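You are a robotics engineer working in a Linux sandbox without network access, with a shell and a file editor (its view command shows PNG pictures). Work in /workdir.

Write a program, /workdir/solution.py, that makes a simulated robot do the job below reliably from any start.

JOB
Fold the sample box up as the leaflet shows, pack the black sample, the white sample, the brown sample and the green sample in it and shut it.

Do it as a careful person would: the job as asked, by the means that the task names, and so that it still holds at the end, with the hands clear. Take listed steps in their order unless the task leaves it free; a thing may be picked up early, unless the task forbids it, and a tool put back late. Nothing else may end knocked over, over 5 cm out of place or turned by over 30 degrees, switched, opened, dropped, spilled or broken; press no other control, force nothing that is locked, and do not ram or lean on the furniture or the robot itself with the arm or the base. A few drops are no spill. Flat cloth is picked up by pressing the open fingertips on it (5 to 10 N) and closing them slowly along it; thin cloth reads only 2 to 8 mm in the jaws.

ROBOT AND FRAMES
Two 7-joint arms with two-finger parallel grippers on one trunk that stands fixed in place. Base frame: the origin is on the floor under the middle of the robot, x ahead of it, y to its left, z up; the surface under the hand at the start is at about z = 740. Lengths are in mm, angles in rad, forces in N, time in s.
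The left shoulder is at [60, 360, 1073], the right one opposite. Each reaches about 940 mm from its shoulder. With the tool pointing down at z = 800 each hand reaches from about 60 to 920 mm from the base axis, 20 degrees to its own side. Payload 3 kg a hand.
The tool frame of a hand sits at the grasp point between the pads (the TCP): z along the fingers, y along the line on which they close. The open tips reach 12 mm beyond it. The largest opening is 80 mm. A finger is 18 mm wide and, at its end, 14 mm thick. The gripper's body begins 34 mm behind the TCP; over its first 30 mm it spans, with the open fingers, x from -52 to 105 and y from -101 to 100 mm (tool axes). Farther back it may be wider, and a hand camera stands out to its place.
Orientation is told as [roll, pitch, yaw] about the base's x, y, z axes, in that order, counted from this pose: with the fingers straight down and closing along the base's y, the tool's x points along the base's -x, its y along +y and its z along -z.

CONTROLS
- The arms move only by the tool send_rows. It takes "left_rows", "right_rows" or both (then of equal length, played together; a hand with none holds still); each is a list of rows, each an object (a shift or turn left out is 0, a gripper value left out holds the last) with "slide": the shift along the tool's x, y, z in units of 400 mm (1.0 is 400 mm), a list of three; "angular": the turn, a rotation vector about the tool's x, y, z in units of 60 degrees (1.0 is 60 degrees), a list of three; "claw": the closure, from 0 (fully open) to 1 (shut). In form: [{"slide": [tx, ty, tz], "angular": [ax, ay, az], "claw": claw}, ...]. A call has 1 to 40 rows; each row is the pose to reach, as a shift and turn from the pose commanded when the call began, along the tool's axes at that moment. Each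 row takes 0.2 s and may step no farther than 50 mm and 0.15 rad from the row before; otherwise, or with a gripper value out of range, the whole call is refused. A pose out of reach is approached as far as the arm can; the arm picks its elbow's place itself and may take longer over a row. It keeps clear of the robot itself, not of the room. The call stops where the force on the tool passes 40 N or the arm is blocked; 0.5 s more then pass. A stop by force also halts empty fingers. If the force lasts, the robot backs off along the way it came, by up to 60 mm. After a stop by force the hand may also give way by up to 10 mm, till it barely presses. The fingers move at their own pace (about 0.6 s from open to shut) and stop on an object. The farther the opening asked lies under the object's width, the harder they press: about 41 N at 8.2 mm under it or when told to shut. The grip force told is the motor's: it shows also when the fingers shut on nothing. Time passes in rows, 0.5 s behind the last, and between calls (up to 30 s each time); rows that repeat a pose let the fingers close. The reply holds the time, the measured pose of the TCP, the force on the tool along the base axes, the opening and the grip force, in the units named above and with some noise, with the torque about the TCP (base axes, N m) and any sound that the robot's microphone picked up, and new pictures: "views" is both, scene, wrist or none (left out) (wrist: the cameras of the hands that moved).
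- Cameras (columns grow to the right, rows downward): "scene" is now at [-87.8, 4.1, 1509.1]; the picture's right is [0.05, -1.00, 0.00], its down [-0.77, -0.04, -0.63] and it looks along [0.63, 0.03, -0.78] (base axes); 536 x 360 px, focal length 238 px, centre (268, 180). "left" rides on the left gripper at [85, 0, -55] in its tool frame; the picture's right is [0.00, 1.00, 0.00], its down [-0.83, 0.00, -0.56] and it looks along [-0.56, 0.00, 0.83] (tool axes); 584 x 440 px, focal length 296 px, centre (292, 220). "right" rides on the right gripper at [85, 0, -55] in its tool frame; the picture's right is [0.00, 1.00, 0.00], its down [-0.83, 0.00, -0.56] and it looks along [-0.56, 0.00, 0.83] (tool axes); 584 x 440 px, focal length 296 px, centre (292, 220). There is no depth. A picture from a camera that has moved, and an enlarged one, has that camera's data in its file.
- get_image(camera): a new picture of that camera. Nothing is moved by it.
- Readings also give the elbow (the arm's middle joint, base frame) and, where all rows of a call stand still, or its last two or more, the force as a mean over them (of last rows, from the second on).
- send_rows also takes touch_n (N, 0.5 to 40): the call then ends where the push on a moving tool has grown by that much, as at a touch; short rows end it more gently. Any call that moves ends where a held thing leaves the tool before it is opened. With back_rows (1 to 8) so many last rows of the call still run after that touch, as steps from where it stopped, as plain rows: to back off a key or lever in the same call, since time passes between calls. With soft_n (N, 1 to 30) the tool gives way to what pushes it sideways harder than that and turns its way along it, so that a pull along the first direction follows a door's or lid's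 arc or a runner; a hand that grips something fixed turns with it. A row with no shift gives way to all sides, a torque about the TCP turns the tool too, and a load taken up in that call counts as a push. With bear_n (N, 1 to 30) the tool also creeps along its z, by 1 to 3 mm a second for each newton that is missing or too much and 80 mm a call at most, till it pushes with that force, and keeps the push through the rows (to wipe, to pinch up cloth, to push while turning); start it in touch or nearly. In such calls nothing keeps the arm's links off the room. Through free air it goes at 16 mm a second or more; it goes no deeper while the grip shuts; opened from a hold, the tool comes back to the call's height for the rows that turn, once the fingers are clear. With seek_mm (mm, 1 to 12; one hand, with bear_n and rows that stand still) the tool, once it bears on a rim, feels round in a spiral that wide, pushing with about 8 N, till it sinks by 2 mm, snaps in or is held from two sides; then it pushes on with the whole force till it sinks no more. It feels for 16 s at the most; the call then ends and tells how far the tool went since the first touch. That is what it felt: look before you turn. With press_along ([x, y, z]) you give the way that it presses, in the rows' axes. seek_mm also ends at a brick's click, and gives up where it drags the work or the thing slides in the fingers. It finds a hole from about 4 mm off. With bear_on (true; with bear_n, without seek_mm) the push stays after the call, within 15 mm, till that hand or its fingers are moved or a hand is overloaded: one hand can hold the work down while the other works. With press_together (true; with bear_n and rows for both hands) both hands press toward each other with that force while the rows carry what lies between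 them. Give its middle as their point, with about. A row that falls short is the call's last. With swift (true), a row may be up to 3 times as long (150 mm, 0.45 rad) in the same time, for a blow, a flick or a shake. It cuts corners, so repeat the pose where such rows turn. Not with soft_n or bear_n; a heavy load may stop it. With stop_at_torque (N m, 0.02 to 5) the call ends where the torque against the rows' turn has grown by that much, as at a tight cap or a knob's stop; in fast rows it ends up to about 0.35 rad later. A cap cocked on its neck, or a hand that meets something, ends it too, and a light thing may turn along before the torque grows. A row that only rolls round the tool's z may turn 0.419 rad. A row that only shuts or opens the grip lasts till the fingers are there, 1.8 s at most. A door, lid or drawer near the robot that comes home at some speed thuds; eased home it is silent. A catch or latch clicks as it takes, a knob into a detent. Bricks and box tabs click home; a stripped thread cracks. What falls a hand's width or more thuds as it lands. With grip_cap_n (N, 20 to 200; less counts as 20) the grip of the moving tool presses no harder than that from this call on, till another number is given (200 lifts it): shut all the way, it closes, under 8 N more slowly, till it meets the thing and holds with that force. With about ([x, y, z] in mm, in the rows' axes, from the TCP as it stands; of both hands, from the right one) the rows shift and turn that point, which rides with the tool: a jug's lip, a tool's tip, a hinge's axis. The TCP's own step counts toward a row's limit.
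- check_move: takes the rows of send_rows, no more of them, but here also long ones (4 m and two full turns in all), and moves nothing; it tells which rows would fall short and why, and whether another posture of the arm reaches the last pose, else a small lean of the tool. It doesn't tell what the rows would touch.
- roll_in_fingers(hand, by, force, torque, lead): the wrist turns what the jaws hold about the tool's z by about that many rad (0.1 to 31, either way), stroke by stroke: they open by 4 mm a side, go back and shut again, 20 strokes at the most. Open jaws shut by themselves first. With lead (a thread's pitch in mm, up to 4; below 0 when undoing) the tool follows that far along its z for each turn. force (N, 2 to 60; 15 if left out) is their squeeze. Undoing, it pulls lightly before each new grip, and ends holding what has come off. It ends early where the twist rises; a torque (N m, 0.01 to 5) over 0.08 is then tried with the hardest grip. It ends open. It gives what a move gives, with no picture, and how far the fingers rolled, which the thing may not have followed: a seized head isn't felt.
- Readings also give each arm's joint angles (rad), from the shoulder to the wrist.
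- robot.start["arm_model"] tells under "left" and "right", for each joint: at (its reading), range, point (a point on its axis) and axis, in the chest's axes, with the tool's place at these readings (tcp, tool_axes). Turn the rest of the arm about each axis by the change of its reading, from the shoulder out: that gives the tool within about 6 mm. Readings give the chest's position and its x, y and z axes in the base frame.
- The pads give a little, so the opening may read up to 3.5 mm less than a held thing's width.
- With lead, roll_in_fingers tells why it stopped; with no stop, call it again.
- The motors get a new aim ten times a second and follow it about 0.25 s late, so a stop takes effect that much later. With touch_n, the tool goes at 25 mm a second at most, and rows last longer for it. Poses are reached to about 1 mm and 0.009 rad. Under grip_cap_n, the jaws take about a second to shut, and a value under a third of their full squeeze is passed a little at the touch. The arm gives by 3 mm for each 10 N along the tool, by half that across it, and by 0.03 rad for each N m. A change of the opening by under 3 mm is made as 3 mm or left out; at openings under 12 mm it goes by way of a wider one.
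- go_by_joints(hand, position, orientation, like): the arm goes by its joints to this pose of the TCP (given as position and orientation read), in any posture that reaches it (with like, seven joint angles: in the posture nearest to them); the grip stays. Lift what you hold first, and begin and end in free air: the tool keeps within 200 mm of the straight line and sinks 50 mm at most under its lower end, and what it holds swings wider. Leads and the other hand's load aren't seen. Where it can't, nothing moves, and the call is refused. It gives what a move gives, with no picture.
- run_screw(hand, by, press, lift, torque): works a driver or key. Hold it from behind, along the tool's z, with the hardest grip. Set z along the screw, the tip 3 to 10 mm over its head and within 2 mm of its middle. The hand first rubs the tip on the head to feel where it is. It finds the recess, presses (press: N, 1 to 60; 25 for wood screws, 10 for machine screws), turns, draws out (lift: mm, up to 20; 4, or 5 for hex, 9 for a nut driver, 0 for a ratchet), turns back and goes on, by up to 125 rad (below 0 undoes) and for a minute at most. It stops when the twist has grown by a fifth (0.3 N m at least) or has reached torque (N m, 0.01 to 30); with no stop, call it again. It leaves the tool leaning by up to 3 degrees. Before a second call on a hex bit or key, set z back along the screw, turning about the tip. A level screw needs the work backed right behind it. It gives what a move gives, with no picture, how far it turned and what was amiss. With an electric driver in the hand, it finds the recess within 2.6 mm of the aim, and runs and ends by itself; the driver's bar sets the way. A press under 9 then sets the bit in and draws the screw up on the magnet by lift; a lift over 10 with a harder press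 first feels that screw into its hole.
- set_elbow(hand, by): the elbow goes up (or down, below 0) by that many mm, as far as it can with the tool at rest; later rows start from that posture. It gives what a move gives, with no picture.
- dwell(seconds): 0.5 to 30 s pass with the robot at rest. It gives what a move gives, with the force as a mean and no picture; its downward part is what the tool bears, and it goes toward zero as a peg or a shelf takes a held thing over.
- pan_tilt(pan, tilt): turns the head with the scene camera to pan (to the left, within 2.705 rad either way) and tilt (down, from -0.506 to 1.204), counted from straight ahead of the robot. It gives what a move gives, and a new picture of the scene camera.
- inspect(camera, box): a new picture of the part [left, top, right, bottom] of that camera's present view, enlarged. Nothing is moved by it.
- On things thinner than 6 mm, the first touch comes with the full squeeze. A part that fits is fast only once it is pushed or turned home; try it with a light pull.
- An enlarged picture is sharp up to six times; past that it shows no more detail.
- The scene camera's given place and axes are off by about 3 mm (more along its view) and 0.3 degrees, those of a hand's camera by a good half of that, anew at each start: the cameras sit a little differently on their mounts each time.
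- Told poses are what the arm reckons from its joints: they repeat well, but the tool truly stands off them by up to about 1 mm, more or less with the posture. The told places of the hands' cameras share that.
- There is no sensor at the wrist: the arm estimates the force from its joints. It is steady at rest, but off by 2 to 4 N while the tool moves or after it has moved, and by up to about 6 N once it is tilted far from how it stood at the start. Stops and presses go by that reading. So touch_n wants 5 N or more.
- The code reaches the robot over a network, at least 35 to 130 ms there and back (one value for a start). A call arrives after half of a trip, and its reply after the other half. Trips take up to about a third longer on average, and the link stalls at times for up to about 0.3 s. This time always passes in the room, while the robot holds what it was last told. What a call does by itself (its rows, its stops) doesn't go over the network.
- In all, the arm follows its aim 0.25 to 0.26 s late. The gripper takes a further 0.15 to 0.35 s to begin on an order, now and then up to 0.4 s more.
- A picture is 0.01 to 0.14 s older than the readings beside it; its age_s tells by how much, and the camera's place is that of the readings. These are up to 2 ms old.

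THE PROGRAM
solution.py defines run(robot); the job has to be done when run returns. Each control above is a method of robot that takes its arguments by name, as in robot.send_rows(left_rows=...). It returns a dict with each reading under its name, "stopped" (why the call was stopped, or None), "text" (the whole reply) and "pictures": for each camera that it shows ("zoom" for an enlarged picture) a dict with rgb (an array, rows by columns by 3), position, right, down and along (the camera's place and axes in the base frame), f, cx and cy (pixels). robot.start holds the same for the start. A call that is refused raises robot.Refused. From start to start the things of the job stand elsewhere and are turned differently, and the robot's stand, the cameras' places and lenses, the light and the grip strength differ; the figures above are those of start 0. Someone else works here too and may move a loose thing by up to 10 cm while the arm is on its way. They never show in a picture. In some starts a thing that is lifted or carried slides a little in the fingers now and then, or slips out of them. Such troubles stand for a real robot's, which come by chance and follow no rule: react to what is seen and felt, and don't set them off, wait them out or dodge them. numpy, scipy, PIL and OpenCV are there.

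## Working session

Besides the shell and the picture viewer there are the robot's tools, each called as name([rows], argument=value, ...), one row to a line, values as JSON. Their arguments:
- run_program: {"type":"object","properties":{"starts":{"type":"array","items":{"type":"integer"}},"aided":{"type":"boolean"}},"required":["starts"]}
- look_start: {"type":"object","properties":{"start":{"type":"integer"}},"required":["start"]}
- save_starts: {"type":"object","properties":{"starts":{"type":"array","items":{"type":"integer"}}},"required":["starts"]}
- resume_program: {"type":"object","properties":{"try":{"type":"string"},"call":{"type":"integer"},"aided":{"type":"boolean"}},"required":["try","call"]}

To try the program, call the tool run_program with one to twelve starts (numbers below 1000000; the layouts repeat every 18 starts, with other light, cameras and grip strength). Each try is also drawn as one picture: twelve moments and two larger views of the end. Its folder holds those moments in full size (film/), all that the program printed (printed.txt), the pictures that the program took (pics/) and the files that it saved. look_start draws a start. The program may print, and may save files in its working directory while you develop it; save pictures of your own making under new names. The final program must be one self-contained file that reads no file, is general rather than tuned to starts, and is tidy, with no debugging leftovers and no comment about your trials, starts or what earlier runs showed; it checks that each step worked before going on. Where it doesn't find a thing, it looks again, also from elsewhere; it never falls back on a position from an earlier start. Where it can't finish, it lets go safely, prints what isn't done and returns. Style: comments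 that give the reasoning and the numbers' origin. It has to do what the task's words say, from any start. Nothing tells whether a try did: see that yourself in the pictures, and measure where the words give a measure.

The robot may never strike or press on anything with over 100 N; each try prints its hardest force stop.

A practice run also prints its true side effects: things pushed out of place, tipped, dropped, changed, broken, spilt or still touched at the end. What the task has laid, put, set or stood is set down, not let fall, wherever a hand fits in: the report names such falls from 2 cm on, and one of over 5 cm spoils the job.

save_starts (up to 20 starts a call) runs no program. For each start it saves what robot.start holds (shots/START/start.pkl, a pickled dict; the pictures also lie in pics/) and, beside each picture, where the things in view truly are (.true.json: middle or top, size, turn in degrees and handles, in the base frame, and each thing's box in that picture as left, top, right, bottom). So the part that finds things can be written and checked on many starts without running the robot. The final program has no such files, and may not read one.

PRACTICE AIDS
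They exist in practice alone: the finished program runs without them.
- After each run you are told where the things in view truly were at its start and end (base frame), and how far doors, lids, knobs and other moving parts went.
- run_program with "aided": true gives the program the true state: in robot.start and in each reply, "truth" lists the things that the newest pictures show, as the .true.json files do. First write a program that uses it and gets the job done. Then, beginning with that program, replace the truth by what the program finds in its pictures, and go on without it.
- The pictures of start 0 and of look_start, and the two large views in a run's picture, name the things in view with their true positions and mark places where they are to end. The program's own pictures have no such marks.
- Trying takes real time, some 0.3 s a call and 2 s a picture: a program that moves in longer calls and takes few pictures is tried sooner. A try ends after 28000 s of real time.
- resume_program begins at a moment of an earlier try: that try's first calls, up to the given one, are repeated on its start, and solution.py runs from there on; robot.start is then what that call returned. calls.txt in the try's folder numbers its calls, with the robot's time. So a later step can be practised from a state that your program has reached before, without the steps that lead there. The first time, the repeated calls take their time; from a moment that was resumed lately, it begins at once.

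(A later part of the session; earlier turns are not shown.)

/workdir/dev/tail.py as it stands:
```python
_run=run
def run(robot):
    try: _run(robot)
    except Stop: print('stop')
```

```bash
cd /workdir/fin; cat ends.py; ls -la ../runs/120_start158 ../runs/121_start2; cat xs/drop.py; cat mk.py; cat tail.py
```

```text
import sys,glob
from PIL import Image, ImageDraw
ds=sorted(glob.glob('/workdir/runs/%s_start*'%sys.argv[1]))
W,H=400,300
out=Image.new('RGB',(W*4,H*((len(ds)+3)//4)))
for i,d in enumerate(ds):
    im=Image.open(d+'/film.png').convert('RGB').crop((150,650,590,980)).resize((W,H),Image.LANCZOS)
    ImageDraw.Draw(im).text((4,4),d.split('_')[-1],fill=(255,255,0))
    out.paste(im,(i%4*W,i//4*H))
out.save('/workdir/pics/ends.png')
../runs/120_start158:
total 1688
drwxr-xr-x   2 agent agent    4096 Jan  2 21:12 .
drwxr-xr-x 275 agent agent   12288 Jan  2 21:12 ..
-rw-r--r--   1 agent agent    9731 Jan  1  1970 calls.txt
-rw-r--r--   1 agent agent 1595749 Jan  1  1970 film.png
-rw-r--r--   1 agent agent       0 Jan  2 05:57 printed.txt
-rw-r--r--   1 agent agent  102169 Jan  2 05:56 solution.py

../runs/121_start2:
total 1952
drwxr-xr-x   2 agent agent    4096 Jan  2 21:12 .
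drwxr-xr-x 275 agent agent   12288 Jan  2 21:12 ..
-rw-r--r--   1 agent agent   15387 Jan  1  1970 calls.txt
-rw-r--r--   1 agent agent 1645186 Jan  1  1970 film.png
-rw-r--r--   1 agent agent   45221 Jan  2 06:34 joints.txt
-rw-r--r--   1 agent agent   55879 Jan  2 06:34 log.txt
-rw-r--r--   1 agent agent     843 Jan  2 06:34 printed.txt
-rw-r--r--   1 agent agent  113184 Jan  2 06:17 solution.py
-rw-r--r--   1 agent agent    1718 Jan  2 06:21 state_120.json
-rw-r--r--   1 agent agent    1710 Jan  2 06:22 state_156.json
-rw-r--r--   1 agent agent    1721 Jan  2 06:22 state_181.json
-rw-r--r--   1 agent agent    1589 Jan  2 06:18 state_24.json
-rw-r--r--   1 agent agent    1721 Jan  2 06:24 state_247.json
-rw-r--r--   1 agent agent    1747 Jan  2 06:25 state_280.json
-rw-r--r--   1 agent agent    1775 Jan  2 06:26 state_315.json
-rw-r--r--   1 agent agent    1801 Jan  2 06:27 state_350.json
-rw-r--r--   1 agent agent    1802 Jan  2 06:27 state_364.json
-rw-r--r--   1 agent agent    1801 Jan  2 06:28 state_382.json
-rw-r--r--   1 agent agent    1804 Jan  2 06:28 state_407.json
-rw-r--r--   1 agent agent    1754 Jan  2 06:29 state_430.json
-rw-r--r--   1 agent agent    1754 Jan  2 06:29 state_447.json
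-rw-r--r--   1 agent agent    1707 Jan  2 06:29 state_470.json
-rw-r--r--   1 agent agent    1707 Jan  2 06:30 state_484.json
-rw-r--r--   1 agent agent    1643 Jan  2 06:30 state_503.json
-rw-r--r--   1 agent agent    1659 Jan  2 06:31 state_552.json
-rw-r--r--   1 agent agent    1644 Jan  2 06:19 state_57.json
-rw-r--r--   1 agent agent    1596 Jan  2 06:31 state_571.json
-rw-r--r--   1 agent agent    1598 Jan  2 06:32 state_624.json
-rw-r--r--   1 agent agent    1598 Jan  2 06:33 state_654.json
-rw-r--r--   1 agent agent    1597 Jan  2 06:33 state_684.json
-rw-r--r--   1 agent agent    1701 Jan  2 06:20 state_90.json
def CUSTOM(job,P):
    carry=job.carry_sample
    b=job.eyes.box.place
    key=min(DROPS,key=lambda k:np.hypot(k[0]-b[0],k[1]-b[1]))
    drops=dict(zip(COLOURS,DROPS[key]))
    def carry2(colour,way):
        if colour in drops and abs(job.eyes.box.to_own(way[-1].point)[0])<60:
            u=drops.pop(colour)
            if u:
                over=slot_pose(colour,CARRY)
                job.go(RIGHT,[over._replace(point=vec(u-OFF_MIDDLE[colour],over.point[1],CARRY))],step=30,holding=True)
                job.arms.set_gap(RIGHT,70)
                L('DROPPED',colour,u)
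                raise Trouble('test')
        return carry(colour,way)
    job.carry_sample=carry2
    job.do()
DROPS={(479,182):(75,95,85,108),(568,156):(118,80,128,76),(528,37):(92,110,72,96)}
#!/usr/bin/env python3
# mk.py [final] [until=name] [state=path] [extra=file]
import sys,os,json
o=dict(a.split('=',1) if '=' in a else (a,1) for a in sys.argv[1:])
src=''.join(open('/workdir/fin/'+f).read() for f in sorted(os.listdir('/workdir/fin')) if f[0]=='f' and f[1].isdigit() and f.endswith('.py'))
if 'final' not in o:
    src+=open('/workdir/fin/tail.py').read()+'UNTIL=%r\nSTATE=%r\n'%(o.get('until'),json.load(open(o['state'])) if 'state' in o else None)
    v=open('/workdir/fin/f3_vision.py').read(); src+='SEAT_SRC=%r\n'%v[v.index('def sits_in_fingers'):].replace(' > 0.125','')
    if 'extra' in o: src+=open(o['extra']).read()
compile(src,'s','exec'); open('/workdir/solution.py','w').write(src); print(len(src.splitlines()),'lines')


# ======================================================= development harness
import pickle, base64, time, traceback, json
LOG=open('log.txt','w',buffering=1)
JL=open('joints.txt','w',buffering=1)
def f0(a,n=0): return '('+','.join(f'{float(x):.{n}f}' for x in np.ravel(a))+')'
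def L(*a): print(*a,file=LOG)
class Proxy:
    def __init__(s,r,n0=0):
        s.r=r; s.start=r.start; s.Refused=r.Refused; s.n=n0; s.truth={}; s.job=None; s.t=0; s.np=0; s.samples=[]; s.head=None
    def __getattr__(s,name):
        def call(**k):
            try: rep=getattr(s.r,name)(**k)
            except s.r.Refused as e:
                L('  REFUSED',name,str(e)[:300]); raise
            if name=='check_move': s.n+=1; return rep
            s.n+=1; s.t=rep.get('t',s.t)
            s.np+=len(rep.get('pictures') or {})
            T=rep.get('truth'); T=T.get('things') if isinstance(T,dict) else T
            if T and name in('inspect','get_image','pan_tilt'):
                for t in T:
                    if t['name']!='sample': s.truth[t['name']]=t
                s.samples=[t for t in T if t['name']=='sample']
            if name in('send_rows','dwell','go_by_joints','set_elbow'):
                JL.write('%d %s %s\n'%(s.n,f0(rep['left_joint angles'],3),f0(rep['right_joint angles'],3)))
                o={a:b for a,b in k.items() if not a.endswith('_rows') and a not in('like','position','orientation')}
                hs=[h for h in('left','right') if h+'_rows' in k or name!='send_rows']; ph=[NAME[q] for q in (s.job.arms.pressing if s.job else ()) if NAME[q] not in hs]
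                B=s.job.eyes.box if s.job else None
                d=' '.join('%s%s F%s w%.1f'%(h[0].upper(),f0(B.to_own(rep[h+'_position']+s.job.arms.offset[LEFT if h=='left' else RIGHT]) if B else rep[h+'_position'],1),f0(np.array(rep[h+'_ft_force'])@B.axes if B else rep[h+'_ft_force']),rep[h+'_gripper_width']) for h in hs)
                d+=''.join(' pin%.0f'%rep[h+'_ft_force'][2] for h in ph)
                n=len(k.get('left_rows') or k.get('right_rows') or [])
                extra=[l for l in rep['text'].splitlines() if l.startswith('heard') or 'reach' in l or 'short' in l]
                L('  #%d %.0f'%(s.n,s.t),name[:5],n or '',o or '',d,('STOP '+rep['stopped'][:110]) if rep['stopped'] else '',' '.join(extra)[:200])
            return rep
        return call
TN={n:'sample box '+n.replace('wing','lid wing').replace('flap','lid flap') for n in PANELS}
def short(n): return ''.join(w[0] for w in n.split()) if ' ' in n else n
def instrument(job,P):
    E=job.eyes; look=E.look; g=globals(); fit=g['fit_box']; last={}
    def fit2(*a,**k):
        r=fit(*a,**k); last.setdefault('s',[]).append(r[2]); return r
    g['fit_box']=fit2
    def cmp():
        t=P.truth.get('sample box'); s=''
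        if t: s='err '+f0(np.r_[E.box.place[:2]-t['centre'][:2],wrap(E.box.yaw-t['yaw'])],1)
        A=[]
        for n in PANELS:
            tr=P.truth.get(TN[n],{}).get('now')
            a=E.angles[n] if E.angles[n] is not None else np.nan
            if not abs(a)<=3 or (tr and abs(tr)>3): A.append('%s %.0f'%(short(n),a)+('/%.0f'%tr if tr is not None else ''))
        return f0(E.box.place,1)+' '+s+' '+', '.join(A)
    def look2(*a,**k):
        last['s']=[]; t=time.process_time()
        try: return look(*a,**k)
        finally: L(' LOOK #%d p%d'%(P.n,P.np),'share',f0(last['s'][1::2],2),cmp(),'cpu %.1f'%(time.process_time()-t))
    E.look=look2
    la=E.look_around
    def la2(c):
        t=time.process_time(); la(c); A=E.around; lf=P.truth.get('box leaflet')
        d=[min((np.hypot(*(v.place[:2]-q['centre'][:2])) for q in getattr(P,'samples',[])),default=-1) for v in A.samples.values()]
        L(' AROUND p%d leaflet'%P.np,f0(A.leaflet.place),f0(np.r_[lf['centre'][:2],lf['yaw']]) if lf else '','board',f0(A.board.place),'edge',f0(A.edge.place),'samples',' '.join(k[:2]+f0(v.place) for k,v in A.samples.items()),f0(d),'cpu %.1f'%(time.process_time()-t))
    E.look_around=la2
    fs=g['find_sample']; si=E.sample_in; sc=[]
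    def fs2(*a):
        r=fs(*a); sc.append(r); return r
    g['find_sample']=fs2
    def si2(view,colour,near,reach,heights,least=SURE):
        sc.clear(); r=si(view,colour,near,reach,heights,least)
        if view.camera!='scene' or reach>30 or not r or sc[0][1]<0.62:
            def er(f):
                if not P.samples: return ''
                q=min(P.samples,key=lambda q:np.hypot(*(f.place[:2]-q['centre'][:2]))); e=f.to_own(q['centre'])
                return 'err'+f0([e[0],e[1],wrap(f.yaw-q['yaw'],0,180)],1)+' z%.0f'%(q['centre'][2]-TABLE-10)
            L(' SAMPLE #%d p%d'%(P.n,P.np),colour,view.camera,'reach %.0f'%reach,' '.join('h%.0f %.2f %s %s'%(f.origin[2]-TABLE,s,f0(f.place),er(f)) for f,s in sc))
        return r
    E.sample_in=si2
    cal=job.calibrate
    def cal2():
        last['s']=[]; r=cal(); L(' CALIB',r,f0(last['s'][-1:],2),cmp(),{k:f0(v,2) for k,v in E.errors.items()}); return r
    job.calibrate=cal2
    mr=job.make_room
    def mr2():
        save(job,P); st=mr(); L('STEP #%d t=%.0f'%(P.n,P.t),st.name,[NAME[h] for h in st.hands],'room %.0f'%job.room_at(st,E.box),'elbows',f0(job.arms.reading(LEFT,'elbow')),f0(job.arms.reading(RIGHT,'elbow')))
        if st.name==UNTIL: raise SystemExit
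        return st
    job.make_room=mr2
    so=E.around.strike_off
    def so2(st,b): L('STRIKE #%d'%P.n,st.name,[NAME[h] for h in st.hands],f0(b.place)); so(st,b)
    E.around.strike_off=so2
    dr=job.drag
    def dr2(hand,grip,way):
        L('DRAG #%d'%P.n,NAME[hand],f0(grip.point),f0(way[0]),'->',f0(way[-1])); dr(hand,grip,way)
    job.drag=dr2
    lp=E.lid_print; pat={}
    def lp2(v,lid):
        r=lp(v,lid); c=v.camera
        if c not in pat or (lid==92 and pat[c]['last']==61): pat[c]=dict(v=r,s={})
        else:
            pat[c]['s'][lid]=np.vdot(pat[c]['v'],r)
            if lid==61: L('LID',c,{k:round(float(x),2) for k,x in sorted(pat[c]['s'].items(),key=lambda q:-q[1])[:4]},'seen %.2f'%(pat[c]['v']!=0).mean())
        pat[c]['last']=lid
        return r
    E.lid_print=lp2
    sf=g['sits_in_fingers']
    def sf2(view,hand,m):
        r=sf(view,hand,m); d={}
        exec(SEAT_SRC,g,d); L(' SEAT #%d p%d'%(P.n,P.np),r,'%.2f'%d['sits_in_fingers'](view,hand,m)); return r
    g['sits_in_fingers']=sf2
    pr=print
    def print2(*a,**k):
        if 'file' not in k: pr('PRINT #%d'%P.n,*a,file=LOG)
        pr(*a,**k)
    g['print']=print2
def fr(f): return None if f is None else (*f.place,f.origin[2]-TABLE)
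def save(job,P):
    E=job.eyes; A=E.around
    d=dict(box=fr(E.box),angles=E.angles,errors={k:list(v) for k,v in E.errors.items()},wood={k:list(v) for k,v in E.wood.items()},edge=fr(A.edge),leaflet=fr(A.leaflet),board=fr(A.board),samples={k:fr(v) for k,v in A.samples.items()},finished=sorted(job.finished),elbows={k:list(v) for k,v in job.elbows.items()},head=P.head,n=P.n)
    json.dump(d,open('state_%d.json'%P.n,'w'),default=float)
def restore(job,d):
    E=job.eyes; A=E.around
    E.box=Frame(*d['box']); E.angles=d['angles']; E.wood={k:np.array(v) for k,v in d['wood'].items()} if isinstance(d['wood'],dict) else dict.fromkeys(('scene','right'),np.array(d['wood'])); job.finished=set(d['finished'])
    for k,v in d['errors'].items(): E.errors[k][:len(v)]=v
    job.arms.offset={s:vec(*E.errors[NAME[s]][6:],0) for s in SIDES}; job.arms.aim={s:job.arms.pose(s) for s in SIDES}
    A.edge,A.leaflet,A.board=(Frame(*d[k]) for k in('edge','leaflet','board')); A.samples={k:Frame(*v) for k,v in d['samples'].items()}
    job.elbows={int(k):np.array(v) for k,v in d['elbows'].items()}
    E.turn_head(*d['head'])
def run(robot):
    P=Proxy(robot,STATE['n'] if STATE else 0); job=Job(P); P.job=job; instrument(job,P); t0=time.time()
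    th=job.eyes.turn_head
    def th2(*a): P.head=a; th(*a)
    job.eyes.turn_head=th2
    try:
        if STATE: restore(job,STATE)
        else: job.get_ready()
        CUSTOM(job,P)
    except SystemExit: pass
    except Trouble as e:
        L('PRINT stopped',e); job.let_go(); job.park()
    except Exception:
        L(traceback.format_exc()); print(traceback.format_exc()[-400:])
    L('END #%d t=%.0f real=%.0f'%(P.n,P.t,time.time()-t0),sorted(job.finished))
def CUSTOM(job,P): job.do()
```

```bash
cd /workdir/fin; python3 ends.py 120; cat f5_poses.py; sed -n 215,351p f3_vision.py
```

```text
# --------------------------------------------------------------------------- poses on the box

# A fingertip is 14 thick and 18 wide and ends 12 beyond the TCP.
TIP, FINGER, HALF_WIDTH = 12.0, 14.0, 9.0
HOVER = 90.0        # a TCP at this height passes well over the walls (44) and the samples (32)


def raised(pose, height=HOVER):
    return pose._replace(point=vec(*pose.point[:2], max(pose.point[2], height)))


def own_side_pose(side, x, y, height, yaw):
    """Shut fingers pointing down, in the base frame; y and yaw are mirrored for the two arms."""
    return Pose(vec(x, -side * y, TABLE + height), pointing_down(side * yaw), 0)


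def pin_pose(u, v, camera_side):
    """Shut fingertips just above the card, to hold it down with their flat ends."""
    return Pose(vec(u, v, TIP + 8), tool_axes(camera_side), 0)


class Rim:
    """Poses of a hand that works at the free edge of a panel of this length.  They are given by
    the fingertip's lower corner on the hinge's side: how far out from the hinge, and how high."""

    def __init__(self, hinge, out, length, camera_side, gap=0):
        self.hinge, self.out, self.length = vec(*hinge, 0), vec(*out, 0), length
        self.axes, self.gap = tool_axes(camera_side), gap

    def at(self, reach, height):
        return Pose(self.hinge + self.out * (reach + FINGER + self.gap / 2) + UP * (height + TIP),
                    self.axes, self.gap)

    def of(self, point):
        offset = point - self.hinge
        return offset @ self.out - FINGER - self.gap / 2, offset[2] - TIP

    def on_back(self, angle):
        """The corner on the panel's outer face, 9 from its edge, with the panel at this angle."""
        return self.at(*((self.length - 9) * ray(angle) + CARD / 2 * (ray(angle - 90) + (0, 1))))

    def extremes(self):
        return [self.at(self.length + 9, 1), self.at(self.length - 20, 1), self.on_back(150)]


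def ear_pose(side, end, angle):
    """The finger behind an ear of a standing side (end 1: at the back), bent to this angle.  Past
    a quarter turn the finger's other corner takes over, nearer the hinge."""
    radius, corner = np.interp(angle, (70, 110), (42, 28)), np.interp(angle, (70, 110), (1, -1))
    touch = vec(102.5, 78) + radius * ray(angle + 90) + CARD / 2 * ray(angle)
    u, v = touch + (HALF_WIDTH * corner, FINGER)
    return Pose(vec(side * u, end * v, 38), tool_axes((side, 0, 0)), 0)


def wall_pose(rim, where, lean, offset, gap):
    """The open hand at the front wall, leaning toward the robot.  The point of the fingertips'
    plane that lies `offset` behind their middle is at `where` (out from the hinge, up)."""
    fingers, outward = -ray(90 - lean), ray(-lean)
    reach, height = vec(*where) - TIP * fingers + offset * outward
    return Pose(rim.hinge + reach * rim.out + height * UP,
                tool_axes(rim.axes[:, 0], fingers[0] * rim.out + fingers[1] * UP), gap)


def wall_end(wall, rest, along):
    """A point on the inner wall's outer face, with the front wall at the angle `wall` and the two
    creases of the wall's top bent by `rest` together; the first of them takes 5/6 of that."""
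    return (vec(0, CARD / 2) + 43 * ray(wall) + 7 * ray(wall + rest * 5 / 6)
            + along * ray(wall + rest) + CARD / 2 * ray(wall + rest - 90))


def lid_point(wall, lid, along, inward):
    """(v, z) of a point of the lid, with the back wall and the lid at these angles."""
    return (vec(81.5, CARD / 2) + 42.5 * ray(wall)
            + along * ray(wall + lid) + inward * ray(wall + lid + 90))


def wing_pose(side, wall, lid, u):
    """One corner of a fingertip on a wing, half way up it.  The hand leans outward more and more,
    so that the finger keeps off the lid's edge while its corner tucks the wing in."""
    lean = np.interp(wall + lid, (0, 90), (8, 25))
    axes = turned(UP, 12 * side) @ tool_axes((side, 0, 0), (-side * sin(lean), 0, -cos(lean)))
    corner = vec(-HALF_WIDTH, -side * FINGER, TIP)
    return Pose(vec(side * u, *lid_point(wall, lid, 118, 19)) - axes @ corner, axes, 0)


def aside_pose(side):
    """Clear of the half shut lid; the right hand also makes room for the left."""
    return Pose(vec(side * 180 + 40, -10, 150), tool_axes((side, 0, 0)), 0)


def lid_top_pose(lid):
    """The left fingertip on the nearly shut lid, close to the flap."""
    v, z = lid_point(90, lid, 135, -CARD / 2)
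    return Pose(vec(-55, v + FINGER, z + TIP), tool_axes((-1, 0, 0)), 0)


def flap_push_pose(v, z):
    """The right fingertip in front of the flap, leaning back to keep the hand off the lid."""
    axes = tool_axes((1, 0, 0), (0, sin(25), -cos(25)))
    return Pose(vec(65, v, z) - TIP * axes[:, 2] - FINGER * vec(0, cos(25), sin(25)), axes, 0)


# Two rows of two, with room for a finger before the front row and between the rows.  Each sample
# is held a little off its middle, so that in the back row the far finger passes between the ears.
SLOTS = dict(zip(COLOURS, ((-41, -20), (41, -20), (-41, 48), (41, 48))))
OFF_MIDDLE = {colour: 5 * np.sign(u) for colour, (u, _) in SLOTS.items()}
GRIP_HEIGHT = 14.5      # of the TCP over a sample's foot: the tips stay 2.5 above what it lies on
CARRY = 44 + 12 + GRIP_HEIGHT       # a sample travels low, 12 over the walls
HANGING = 44 + 12 + SAMPLE[0]       # so high that it clears them even if it hangs by one end
GENTLY = 1.25           # mm a row where stone is met: it does not give, and a stop comes late
UPRIGHT_REACH = 790.0   # from the shoulder, with the fingers straight down; check_move allows 795


def grip_pose(sample, gap, off_middle):
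    """The hand across a sample, or along it if the gap allows, in the base frame.  Each degree
    of lean adds 3.5 to its reach, and lowers one fingertip."""
    axes = pointing_down(wrap(sample.yaw + 90, 45, 180) if gap > SAMPLE[0] else
                         wrap(sample.yaw, 90, 180))
    point = sample.origin + GRIP_HEIGHT * UP - off_middle * axes[:, 0]
    far, bearing = polar(point - shoulder(RIGHT))
    lean = np.clip((far - UPRIGHT_REACH) / 3.5, 0, 15)
    return Pose(point + (gap / 2 + FINGER / 2) * sin(lean) * UP,
                turned((sin(bearing), -cos(bearing), 0), lean) @ axes, gap)


def survey_pose(sample):
    """The hand's camera nearly straight over a sample.  Seen aslant, its faces blur its outline
    and its polished top mirrors the lamps."""
    axes = grip_pose(sample, 60, 0).axes
    return Pose(vec(*sample.place[:2], TABLE + 100) - 35 * axes[:, 0], axes, 60)


def lies_packed(sample, box, others):
    """Whether a sample lies between the walls and leaves room for the others and the fingers."""
    corners = box.to_own(sample.to_base(grid((-0.5, 0.5), (-0.5, 0.5), [0]) * SAMPLE))[:, :2]
    low, high = corners.min(0), corners.max(0)
    return (low > (-103, -77)).all() and (high < (103, 79)).all() and all(
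        ((low > SLOTS[other] + half) | (high < SLOTS[other] - half)).any()
        for other in others for half in (vec(37, 24), vec(15, 41)))


def slot_pose(colour, height):
    u, v = SLOTS[colour]
    return Pose(vec(u - OFF_MIDDLE[colour], v, height), tool_axes((1, 0, 0)))
    return box, angles, found / max(expected, 40)


def scan_angle(views, box, angles, name, panels):
    """The angle of a panel at which the edges of these panels best explain the pictures."""
    candidates = np.arange(0, 126, 3.0)
    votes = [edge_votes(views, box, {**angles, name: angle}, panels) for angle in candidates]
    scores = np.array([found - 0.5 * expected for found, expected in votes])
    return float(candidates[np.argmax(np.convolve(scores, (1, 2, 1), "same"))])


def search_box(view, guess, angles, places):
    """Search these places for the outline that the box would show against the table at `guess`."""
    marks, pixels, normals, points = expected_edges(view, guess, angles,
                                                    12 / view.pixel_size(guess.origin))
    outward = np.cross(folded_marks(angles)[1][marks] @ guess.axes.T, UP)
    outward *= np.sign(((view.project(points + outward) - pixels) * normals).sum(1))[:, None]
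    keep = (np.isin(marks, expected_edges(view, guess, angles)[0])
            & (np.linalg.norm(outward, axis=1) > 0.7))
    return find_outline(view, guess.to_own(points[keep]), outward[keep] @ guess.axes, places)[0]


def find_leaflet(view, places):
    """The leaflet by the borders of its page and the ends of its foot."""
    width, depth, height = LEAFLET
    across, front = vec(width / 2, 0, 0), vec(0, -depth / 2, 0)
    up = vec(0, sin(LEAFLET_LEAN), cos(LEAFLET_LEAN))
    page, foot = up * height / up[2], vec(0, depth, 0)
    border = [(front + t * across, -up) for t in np.linspace(-0.99, 0.99, 60)]
    border += [(front + page + t * across, up) for t in np.linspace(-0.99, 0.99, 30)]
    border += [(front + t * way + s * across, vec(s, 0, 0))
               for way in (page, foot) for s in SIDES for t in np.linspace(0.02, 0.98, 25)]
    return find_outline(view, *(np.array(column) for column in zip(*border)), places)


def find_table_edge(view, inside):
    """The table's front edge as a frame whose x leads inward.  Coming from `inside`, it is the
    first line at which the brightness falls by a fifth: the top's front face is in shade."""
    depths, along = np.arange(inside, 100, -4.0), span(350, 10)
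    falls = {}
    for yaw in span(8, 1):
        light = view.read(view.logs[..., 0], Frame(0, 100, yaw).to_base(grid(depths, along, [0])))
        light = light.reshape(len(depths), -1)
        falls[yaw] = np.median(np.nan_to_num(light[:-3] - light[3:]), 1)
    edges = [(fall[i:i + 3].max(), depths[i + 3], yaw) for yaw, fall in falls.items()
             for i in np.flatnonzero(fall > 0.22)[:1]]
    if not edges:
        raise Trouble("the table's edge is not to be seen")
    _, depth, yaw = max(edge for edge in edges if edge[1] > max(other[1] for other in edges) - 20)
    return Frame(*Frame(0, 100, yaw).to_base((depth, 0, 0))[:2], yaw)


def colour_maps(view, wood):
    """How much each pixel looks like each sample, from 0 to 1.  Colours count relative to the
    table's wood, which takes out the light's and the camera's cast; each ramp lies between the
    sample's own value and that of the board, the wood or the card."""
    red, green, blue = np.moveaxis(view.logs - wood[view.camera], -1, 0)

    def ramp(value, none, full):
        return np.clip((value - none) / (full - none), 0, 1)

    greenish = ramp(green - red, 0.2, 0.36)
    neutral = ramp(blue - green, 0.08, 0.2) * (1 - greenish)
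    return {"black": neutral * ramp(green, -0.15, -0.55),
            "white": neutral * ramp(green, -0.7, -0.3),
            "brown": ramp(red - blue, 0.06, 0.22) * ramp(green, 0, -0.3),
            "green": greenish}


def find_board(view, maps, colours, places):
    """The board by the row of samples that lies on it."""
    top = grid(span(27, 13.5), span(14, 14), [BOARD[2] + SAMPLE[2]])[::2]
    slots = {colour: top + place_on_board(colour) for colour in colours}

    def score(candidates):
        return sum(np.nan_to_num(view.read(maps[colour], placed(points, candidates))).mean(1)
                   for colour, points in slots.items()) / len(slots)

    place, _ = best_place(score, places)
    place, best = best_place(score, places_around(place, 16, 4, 8, 2))
    return Frame(*place), best


def top_score(view, likeness, height, places):
    """From 0 to 1, how far a sample's top at these places has the colour, and is veined: along
    points 7 apart, the brightness bends by a tenth on stone, and hardly at all on card."""
    points = placed(grid(span(15, 7.5), span(28, 7), [height + SAMPLE[2]])[:, (1, 0, 2)], places)
    rough = np.nan_to_num(np.abs(np.diff(view.read(view.logs[..., 1], points), 2)))
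    return (np.nan_to_num(view.read(likeness, points)).mean(1)
            * np.minimum(np.median(rough, 1) / 0.1, 1))


def rim_score(view, height, width, places):
    """From 0 to 1, how far each edge of the top is a step in some colour, up or down.  One weak
    edge costs little, a missing one much: a shaded face may have almost the colour of the top."""
    steps = []
    for out in (vec(1, 0, 0), vec(-1, 0, 0), vec(0, 1, 0), vec(0, -1, 0)):
        rim = (out / 2 + np.linspace(-0.45, 0.45, 20)[:, None] * np.cross(UP, out) + UP) * SAMPLE
        apart = out * width * np.resize((1, 0.4, 0.7, 0.2), len(rim))[:, None]
        inside, outside = (view.read(view.logs, placed(rim + height * UP + s * apart, places))
                           for s in (-1, 1))
        step = np.nan_to_num(np.clip(inside - outside, -0.3, 0.3)).mean(1) / 0.3
        steps.append(np.abs(step).max(1))
    return np.mean(np.sqrt(steps), 0) ** 2


def find_sample(view, likeness, height, places):
    """The best of these places for a sample that lies flat at this height, sharpened on finer
    grids, and its score."""
    def score(width):
        return lambda part: (top_score(view, likeness, height, part)
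                             * rim_score(view, height, width, part))

    coloured = in_parts(lambda part: top_score(view, likeness, height, part), places)
    places = places[np.argsort(-coloured)[:3000]]
    found = []
    for place in places[np.argsort(-score(12)(places))[:4]]:
        for width, reach, step, swing, turn in ((7, 6, 2, 12, 4), (3.5, 2, 0.7, 3, 1)):
            place, best = best_place(score(width), places_around(place, reach, step, swing, turn))
        found.append((Frame(*place, height), best))
    return max(found, key=lambda one: one[1])


def sits_in_fingers(view, hand, middle):
    """Whether a held sample's middle is still within 9 of this place along the tool's x.  The
    bottom and the sides of the end that faces the camera then show as sharp steps: about 0.15
    for white stone against white card, and more for the rest; a background stays under 0.1."""
    middles = grid(middle + span(9, 1), span(2, 1), np.arange(11))
    shares, steps = np.linspace(-0.8, 0.8, 12)[:, None], []
    for centre, along, out in (((1, 0, 1), (0, 1, 0), (0.5, 0, 0.5)),
                               ((1, 1, 0), (0, 0, 1), (0, 0.7, 0)),
                               ((1, -1, 0), (0, 0, 1), (0, -0.7, 0))):
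        edge = middles[:, None] + (centre + shares * along) * SAMPLE / 2
        inside, outside = (view.read(view.logs, hand.point + (edge + s * vec(*out)) @ hand.axes.T)
                           for s in (-1, 1))
        steps.append(np.abs(np.median(np.nan_to_num(inside - outside), 1)).max(1))
    return np.min(steps, 0).max() > 0.125
```

View /workdir/pics/ends.png

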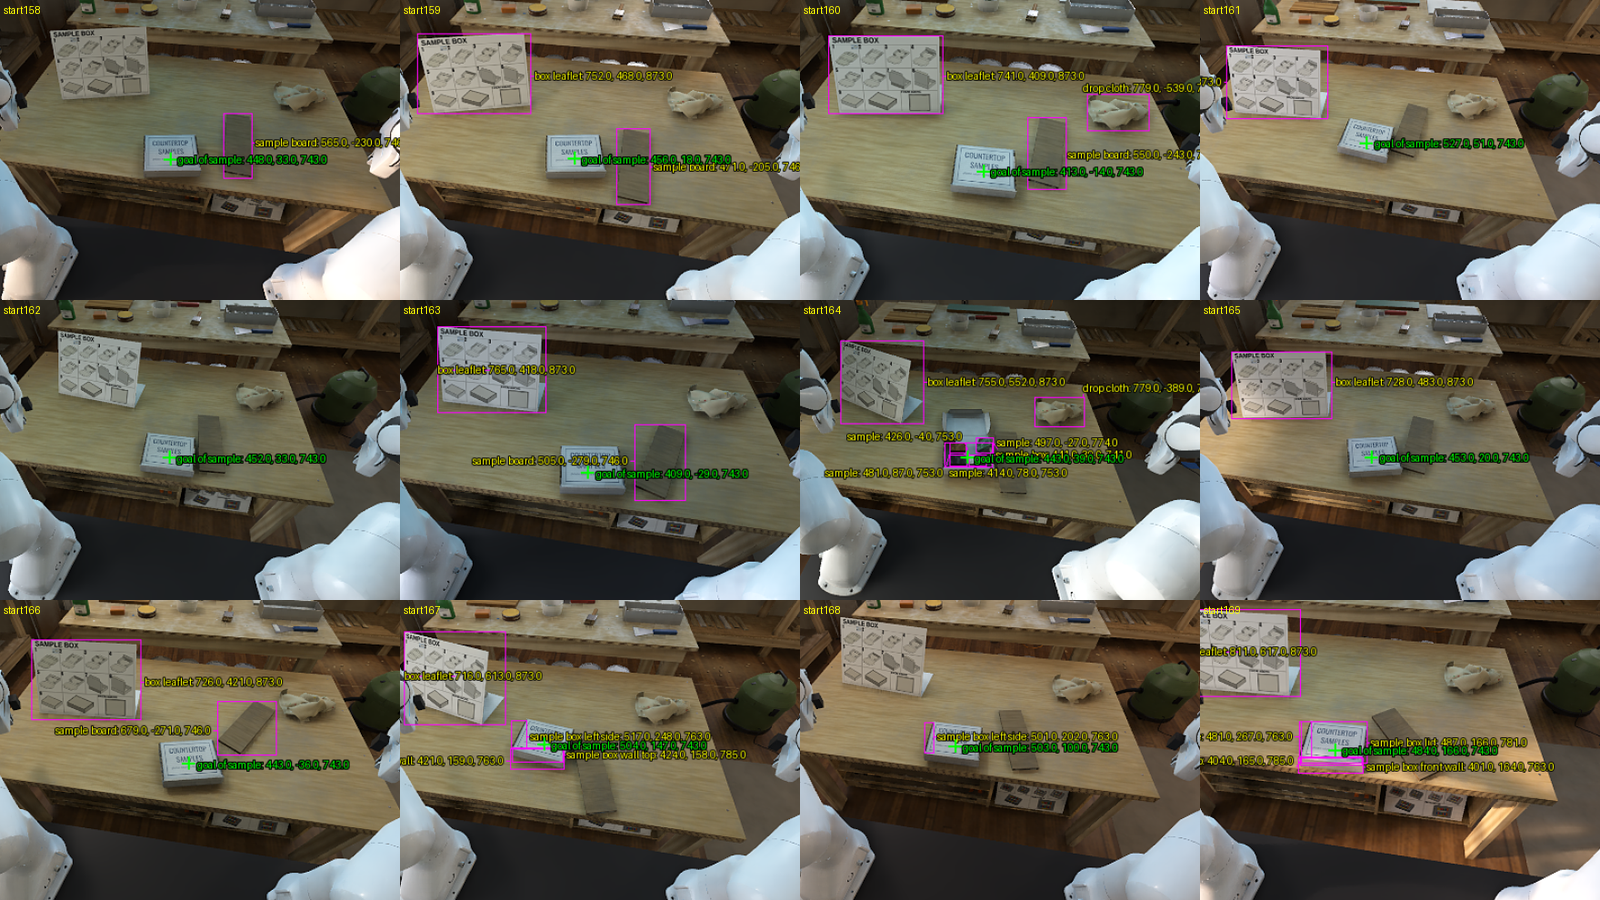

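```bash
cd /workdir/fin; cat f1_core.py; grep -n "^def \|^class " f2_model.py f3_vision.py; sed -n '/^def placed/,/^def find_outline/p' f3_vision.py | head -60
```

```text
"""Fold the sample box, pack the four stone samples in it and shut it.

The box is a die-cut blank of 3 mm card that lies flat, inside up.  One hand pins it with shut
fingertips while the other bends a panel; card springs back, so each crease is bent well past
the angle at which it is to stay.  Every step starts from a fresh look, is checked by camera,
touch or ear, and is tried again if it failed.  Where the leaflet or the sample board leaves a
hand no room, the blank is first slid to a better place by one of its side walls.

Lengths are in mm and angles in degrees.  The box's own frame has its origin on the table under
the middle of the floor, u to the right, v toward the lid and z up.
"""
import contextlib
import itertools
import math
import re
from collections import Counter, namedtuple

import cv2
import numpy as np
from scipy.ndimage import uniform_filter1d
from scipy.sparse import csr_matrix
from scipy.sparse.csgraph import dijkstra
from scipy.spatial import cKDTree
from scipy.spatial.transform import Rotation

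TABLE = 740.0
LEFT, RIGHT = -1, 1
SIDES = (LEFT, RIGHT)
NAME = {LEFT: "left", RIGHT: "right"}


class Trouble(Exception):
    """A step did not go as it should."""


class OutOfReach(Trouble):
    """An arm was stopped by its joints' ends, the robot's body or the other arm."""


# --------------------------------------------------------------------------- geometry

def vec(*values):
    return np.array(values, float)


def sin(degrees):
    return np.sin(np.radians(degrees))


def cos(degrees):
    return np.cos(np.radians(degrees))


def ray(degrees):
    return vec(cos(degrees), sin(degrees))


def polar(point):
    return math.hypot(*point[:2]), math.degrees(math.atan2(point[1], point[0]))


def wrap(degrees, middle=0.0, period=360.0):
    return (degrees - middle + period / 2) % period + middle - period / 2


def turned(axis, degrees):
    return Rotation.from_rotvec(np.radians(degrees) * np.asarray(axis, float)).as_matrix()


UP = vec(0, 0, 1)
FINGERS_DOWN = np.diag([-1.0, 1.0, -1.0])

# A hand's pose: TCP, tool axes as columns, and the opening of the jaws (None leaves it).
Pose = namedtuple("Pose", "point axes gap", defaults=(None,))


def tool_axes(camera_side, fingers=(0, 0, -1)):
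    """Tool axes from the way the fingers point and the side on which the hand's camera is."""
    z = vec(*fingers) / np.linalg.norm(fingers)
    x = vec(*camera_side) - z * np.dot(camera_side, z)
    x /= np.linalg.norm(x)
    return np.column_stack([x, np.cross(z, x), z])


class Frame:
    """The place and turn of something that lies on the table, or `height` above it."""

    def __init__(self, x, y, yaw, height=0.0):
        self.place = vec(x, y, yaw)
        self.origin = vec(x, y, TABLE + height)
        self.yaw = float(yaw)
        self.axes = turned(UP, yaw)

    def to_base(self, points):
        return self.origin + np.asarray(points, float) @ self.axes.T

    def to_own(self, points):
        return (np.asarray(points, float) - self.origin) @ self.axes

    def pose(self, own):
        return Pose(self.to_base(own.point), self.axes @ own.axes, own.gap)

    def distance(self, other, radius=150):
        """About how far a point at this radius moves between the two frames."""
        turn = np.radians(wrap(self.yaw - other.yaw))
        return np.linalg.norm(self.origin - other.origin) + radius * abs(turn)


def placed(points, places):
    """Own points of a thing (n, 3) in the base frame for each of its places (m, 3): (m, n, 3)."""
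    x, y, yaw = (np.asarray(places, np.float32)[:, i, None] for i in range(3))
    u, v, z = np.asarray(points, np.float32).T[:3]
    c, s = cos(yaw), sin(yaw)
    return np.stack([x + c * u - s * v, y + s * u + c * v, 0 * x + z + TABLE], -1)


def grid(*ranges):
    return np.stack(np.meshgrid(*ranges, indexing="ij"), -1).reshape(-1, len(ranges))


def in_parts(score, places):
    """Score many places a few thousand at a time, to spare memory."""
    return np.concatenate([score(places[i:i + 3000]) for i in range(0, len(places), 3000)])


def span(half, step):
    return np.arange(-(half // step), half // step + 1) * step


# --------------------------------------------------------------------------- the arms

def hand_yaw(side, axes):
    """The hand's yaw, counted within the wrist's range (about 70 +- 160 toward its own side)."""
    return wrap(np.degrees(math.atan2(-axes[1, 0], -axes[0, 0])), 70 * side)


def pointing_down(yaw):
    return turned(UP, yaw) @ FINGERS_DOWN


def in_step(ways):
    """Make the hands' ways equally long: the one that is done first waits."""
    longest = max(map(len, ways.values()))
    return {side: way + way[-1:] * (longest - len(way)) for side, way in ways.items()}


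def cut_up(starts, ways, step, turn):
    """Cut the hands' ways (of equal length) into poses at most `step` mm and `turn` rad apart."""
    poses, now = {side: [] for side in ways}, starts
    for goals in zip(*ways.values()):
        goals = dict(zip(ways, goals))
        shifts = {side: goals[side].point - now[side].point for side in ways}
        turns = {side: Rotation.from_matrix(now[side].axes.T @ goals[side].axes).as_rotvec()
                 for side in ways}
        count = max(1, *(math.ceil(max(np.linalg.norm(shifts[side]) / step,
                                       np.linalg.norm(turns[side]) / turn) - 1e-6)
                         for side in ways))
        for side in ways:
            for share in np.arange(1, count + 1) / count:
                part = Rotation.from_rotvec(turns[side] * share).as_matrix()
                poses[side].append(Pose(now[side].point + shifts[side] * share,
                                        now[side].axes @ part, goals[side].gap))
        now = goals
    return poses


class Arms:
    """Turns lists of poses in the base frame into rows, and keeps the robot's last reply."""

    def __init__(self, robot):
        self.robot = robot
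        self.reply = robot.start
        self.offset = dict.fromkeys(SIDES, np.zeros(3))     # of the true TCP from the reckoned one
        self.aim = {side: self.pose(side) for side in SIDES}
        self.pressing = set()
        self.clicks = 0

    def reading(self, side, what):
        return np.array(self.reply[f"{NAME[side]}_{what}"], float)

    def pose(self, side):
        turn = Rotation.from_euler("xyz", self.reading(side, "orientation"))
        return Pose(self.reading(side, "position") + self.offset[side],
                    turn.as_matrix() @ FINGERS_DOWN)

    def force(self, side):
        return self.reading(side, "ft_force")

    def opening(self, side):
        return float(self.reading(side, "gripper_width"))

    def holds_sample(self, side):
        return (np.abs(SAMPLE[:2] - self.opening(side)).min() < 5
                and self.reading(side, "finger_force") > 8)

    def note(self, reply, reset=()):
        self.reply = reply
        for line in reply["text"].splitlines():
            if line.startswith("heard"):
                self.clicks += line.count("click")
        for side in reset:
            self.aim[side] = self.pose(side)

    def wait(self, seconds):
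        self.note(self.robot.dwell(seconds=seconds))

    def row(self, side, pose):
        start = self.aim[side]
        turn = Rotation.from_matrix(start.axes.T @ pose.axes).as_rotvec(degrees=True)
        row = {"slide": ((pose.point - start.point) @ start.axes / 400).tolist(),
               "angular": (turn / 60).tolist()}
        if pose.gap is not None:
            row["claw"] = float(np.clip(1 - pose.gap / 80, 0, 1))
        return row

    def move(self, ways, step=45, turn=0.145, hold=0, holding=False, **options):
        """Follow the ways {hand: poses}, at most `step` mm and `turn` rad a row, and rest `hold`
        rows at the end.  Tells whether a touch (option touch_n) ended the move early."""
        poses = {side: way + way[-1:] * hold
                 for side, way in cut_up(self.aim, ways, step, turn).items()}
        done, total, restarts = 0, len(next(iter(poses.values()))), 0
        while done < total:
            part = {side: way[done:done + 40] for side, way in poses.items()}
            rows = {f"{NAME[side]}_rows": [self.row(side, pose) for pose in way]
                    for side, way in part.items()}
            reply = self.robot.send_rows(**rows, **options)
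            why = reply["stopped"] or ""
            short = "out of reach" in reply["text"]
            self.aim.update({side: way[-1] for side, way in part.items()})
            self.note(reply, SIDES if why else ways if short or "bear_n" in options else ())
            if "left the tool" in why and not holding and restarts < 8:
                # Card that slides between open fingers counts as held and lost: just go on.
                restarts += 1
                done += int(re.search(r"row (\d+)", why).group(1)) - 1
            elif "as much as was asked" in why:
                return True
            elif why:
                raise Trouble(why)
            elif short and any(np.linalg.norm(self.aim[side].point - way[-1].point) > 4
                               for side, way in part.items()):
                raise OutOfReach("a hand cannot reach its place")
            else:
                done += 40
        return False

    def set_gap(self, side, gap, **options):
        self.move({side: [self.aim[side]._replace(gap=gap)]}, hold=2, **options)

    def can_follow(self, ways):
        rows = {f"{NAME[side]}_rows": [self.row(side, pose) for pose in way]
                for side, way in ways.items()}
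        return "fall short" not in self.robot.check_move(**rows)["text"]

    def lag(self, side):
        """By how much friction or a load keeps the hand off its aim; to be added to the next."""
        return np.clip(self.aim[side].point - self.pose(side).point, -4, 4)

    def bear(self, side, newtons):
        self.move({side: [self.aim[side]]}, hold=6, bear_n=newtons, bear_on=True)
        self.pressing.add(side)

    def ease_off(self):
        """Lift the hands that press.  The push may have crept, so the pose is read anew."""
        while self.pressing:
            side = self.pressing.pop()
            point, axes, _ = self.aim[side]
            self.move({side: [Pose(point + 22 * UP, axes)]}, step=6)
            self.aim[side] = self.pose(side)

    def by_joints(self, side, point, yaw, like):
        self.note(self.robot.go_by_joints(hand=NAME[side], position=list(map(float, point)),
                                          orientation=[0, 0, math.radians(yaw)],
                                          like=list(map(float, like))), [side])
f2_model.py:11:def both_halves(half):
f2_model.py:49:def place_on_board(colour):
f2_model.py:53:def children(name):
f2_model.py:57:def hinge_motions(angles):
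f2_model.py:71:def panel_borders():
f2_model.py:86:def border_marks():
f2_model.py:99:def folded_marks(angles):
f2_model.py:109:def hand_spheres(pose):
f2_model.py:122:def hands_apart(one, other):
f2_model.py:127:def shoulder(side):
f2_model.py:131:def limb_spheres(arms):
f3_vision.py:5:class View:
f3_vision.py:57:def best_place(score, places):
f3_vision.py:62:def places_around(place, reach, step, swing, turn):
f3_vision.py:66:def outline_score(view, image, points, outward, width):
f3_vision.py:77:def find_outline(view, points, outward, places):
f3_vision.py:87:def draw_box(view, box, angles):
f3_vision.py:114:def expected_edges(view, box, angles, width=1.0):
f3_vision.py:135:def find_edges(view, pixels, normals, reach):
f3_vision.py:154:def edge_votes(views, box, angles, panels=PANELS):
f3_vision.py:167:def fit_box(views, box, angles, loose=(), cameras=(), reaches=(10, 6, 4, 2.5, 2.5)):
f3_vision.py:218:def scan_angle(views, box, angles, name, panels):
f3_vision.py:226:def search_box(view, guess, angles, places):
f3_vision.py:237:def find_leaflet(view, places):
f3_vision.py:250:def find_table_edge(view, inside):
f3_vision.py:267:def colour_maps(view, wood):
f3_vision.py:284:def find_board(view, maps, colours, places):
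f3_vision.py:298:def top_score(view, likeness, height, places):
f3_vision.py:307:def rim_score(view, height, width, places):
f3_vision.py:321:def find_sample(view, likeness, height, places):
f3_vision.py:338:def sits_in_fingers(view, hand, middle):
```

```bash
cd /workdir/fin; cat ed.py; for s in 2 4 6; do echo == $s; grep -n "^STEP" ../runs/121_start$s/log.txt | cut -c1-70 | sed -n 8,11p; done; sed -n '/^class View/,/^def /p' f3_vision.py | head -60; diff old/f6_v6.py f6_job.py
```

```text
def sub(f,a,b,n=1):
    s=open(f).read(); assert s.count(a)>=1,(f,a)
    if n==1: assert s.count(a)==1,(f,a,s.count(a))
    open(f,'w').write(s.replace(a,b))
def between(f,a,b,new):
    s=open(f).read(); i=s.index(a); j=s.index(b,i); open(f,'w').write(s[:i]+new+s[j:])
C,M,V,P,O,J='f1_core.py f2_model.py f3_vision.py f4_plan.py f5_poses.py f6_job.py'.split()
== 2
244:STEP #281 t=500 right wing ['right', 'left'] room 38 elbows (-17,5
275:STEP #316 t=556 left wing ['left', 'right'] room 46 elbows (-16,52
306:STEP #352 t=612 black sample ['right'] room 21 elbows (-26,537,133
319:STEP #366 t=634 black sample ['right'] room 21 elbows (-25,537,133
== 4
294:STEP #336 t=586 left wing ['left', 'right'] room 44 elbows (-35,55
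325:STEP #372 t=639 black sample ['right'] room 16 elbows (-24,535,133
345:STEP #391 t=666 black sample ['right'] room 16 elbows (-25,535,133
376:STEP #422 t=724 black sample ['right'] room 15 elbows (-25,536,133
== 6
276:STEP #317 t=576 left wing ['left', 'right'] room 38 elbows (-31,54
318:STEP #366 t=659 black sample ['right'] room 27 elbows (-26,536,133
337:STEP #384 t=682 black sample ['right'] room 27 elbows (-26,537,133
360:STEP #407 t=723 black sample ['right'] room 28 elbows (-25,535,133
class View:
    """A picture and its camera.  `error` is how the camera truly sits on its mount (a shift and
    a rotation vector in its own axes) and how far in x and y its arm stands off what it reckons.
    What the spheres in `limbs` may hide is left out."""

    def __init__(self, picture, camera, error, limbs):
        self.camera, self.error = camera, error
        self.position = vec(*picture["position"])
        self.axes = np.column_stack([picture[key] for key in ("right", "down", "along")])
        self.focal, self.centre = picture["f"], vec(picture["cx"], picture["cy"])
        smooth = cv2.GaussianBlur(np.asarray(picture["rgb"], np.float32), (0, 0), 0.7)
        self.size = vec(smooth.shape[1], smooth.shape[0])
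        self.blue = np.ascontiguousarray(smooth[..., 2])
        self.logs = np.log(smooth + 6)
        self.logs[self.hidden(limbs)] = np.nan
        # White card is far bluer than wood, in sun and in shade alike.
        self.paleness = self.logs[..., 2] - self.logs[..., 0]

    def hidden(self, limbs):
        width, height = self.size.astype(int)
        pixels = grid(np.arange(2, height, 4), np.arange(2, width, 4))[:, ::-1]
        sight = np.column_stack([(pixels - self.centre) / self.focal, np.ones(len(pixels))])
        sight /= np.linalg.norm(sight, axis=1, keepdims=True)
        centres = (limbs[:, :3] - self.eye()) @ self.axes
        tangents = (centres ** 2).sum(1) - limbs[:, 3] ** 2
        apart = tangents > 25 ** 2          # not the spheres about the camera itself
        hit = (sight @ centres[apart].T > np.sqrt(tangents[apart])).any(1)
        hit = hit.reshape(-1, len(range(2, width, 4))).astype(np.uint8)
        mask = cv2.resize(hit, (width, height), interpolation=cv2.INTER_NEAREST) > 0
        mask[:3] = mask[-3:] = mask[:, :3] = mask[:, -3:] = True
        return mask

    def eye(self):
        return self.position + self.axes @ self.error[:3] + (*self.error[6:], 0)

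    def project(self, points):
        axes = self.axes @ Rotation.from_rotvec(self.error[3:6], degrees=True).as_matrix()
        own = (points - self.eye().astype(points.dtype)) @ axes.astype(points.dtype)
        return self.centre + self.focal * own[..., :2] / np.maximum(own[..., 2:], 1)

    def pixel_size(self, points):
        return np.maximum((points - self.position) @ self.axes[:, 2], 1) / self.focal

    def read(self, image, points):
        """An image's values at these points of the room; NaN where they are not in sight."""
        pixels = np.clip(self.project(points), 0, self.size - 1).astype(int)
        return image[pixels[..., 1], pixels[..., 0]]

    def shows(self, points):
        return np.isfinite(self.read(self.paleness, points))


def best_place(score, places):
802,803c802
<                 # So high that it clears the walls even if it hangs by one end.
<                 self.lay_back(grip, CARRY - GRIP_HEIGHT + SAMPLE[0])
---
>                 self.lay_back(grip, HANGING)
844a844,845
>         if self.take_off_wall(colour):
>             return self.locate(colour)
846a848,862
>     def take_off_wall(self, colour):
>         """One that slipped while it crossed the side wall leans on it, and its outline is not known
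>         then.  The jaws feel for an end of it along its row: over the wall, on either side, and on
>         the floor.  Set down on the board, it tips flat."""
>         eyes = self.eyes
>         for u, z, off_middle in ((91, 59, -25), (112, 59, 25), (38, CARD + GRIP_HEIGHT, 25)):
>             grip = eyes.box.pose(Pose(vec(u, SLOTS[colour][1], z), tool_axes((1, 0, 0)), 58))
>             with contextlib.suppress(Trouble):
>                 if self.take(grip):
>                     eyes.around.samples[colour] = eyes.home_of(colour)
>                     self.lay_back(grip_pose(eyes.home_of(colour), 58, off_middle), HANGING)
>                     self.lift(RIGHT, HANGING)
>                     return True
>         return False
> 
863c879,880
<         arms.move({RIGHT: [raised(grip, TABLE + 100), raised(grip, TABLE + 62)]}, step=30)
---
>         near = max(TABLE + 62, grip.point[2] + 30)
>         arms.move({RIGHT: [raised(grip, near + 38), raised(grip, near)]}, step=30)
865c882
<         arms.move({RIGHT: [raised(grip, TABLE + 58), grip]}, step=GENTLY, touch_n=10)
---
>         arms.move({RIGHT: [raised(grip, near - 4), grip]}, step=GENTLY, touch_n=10)
```

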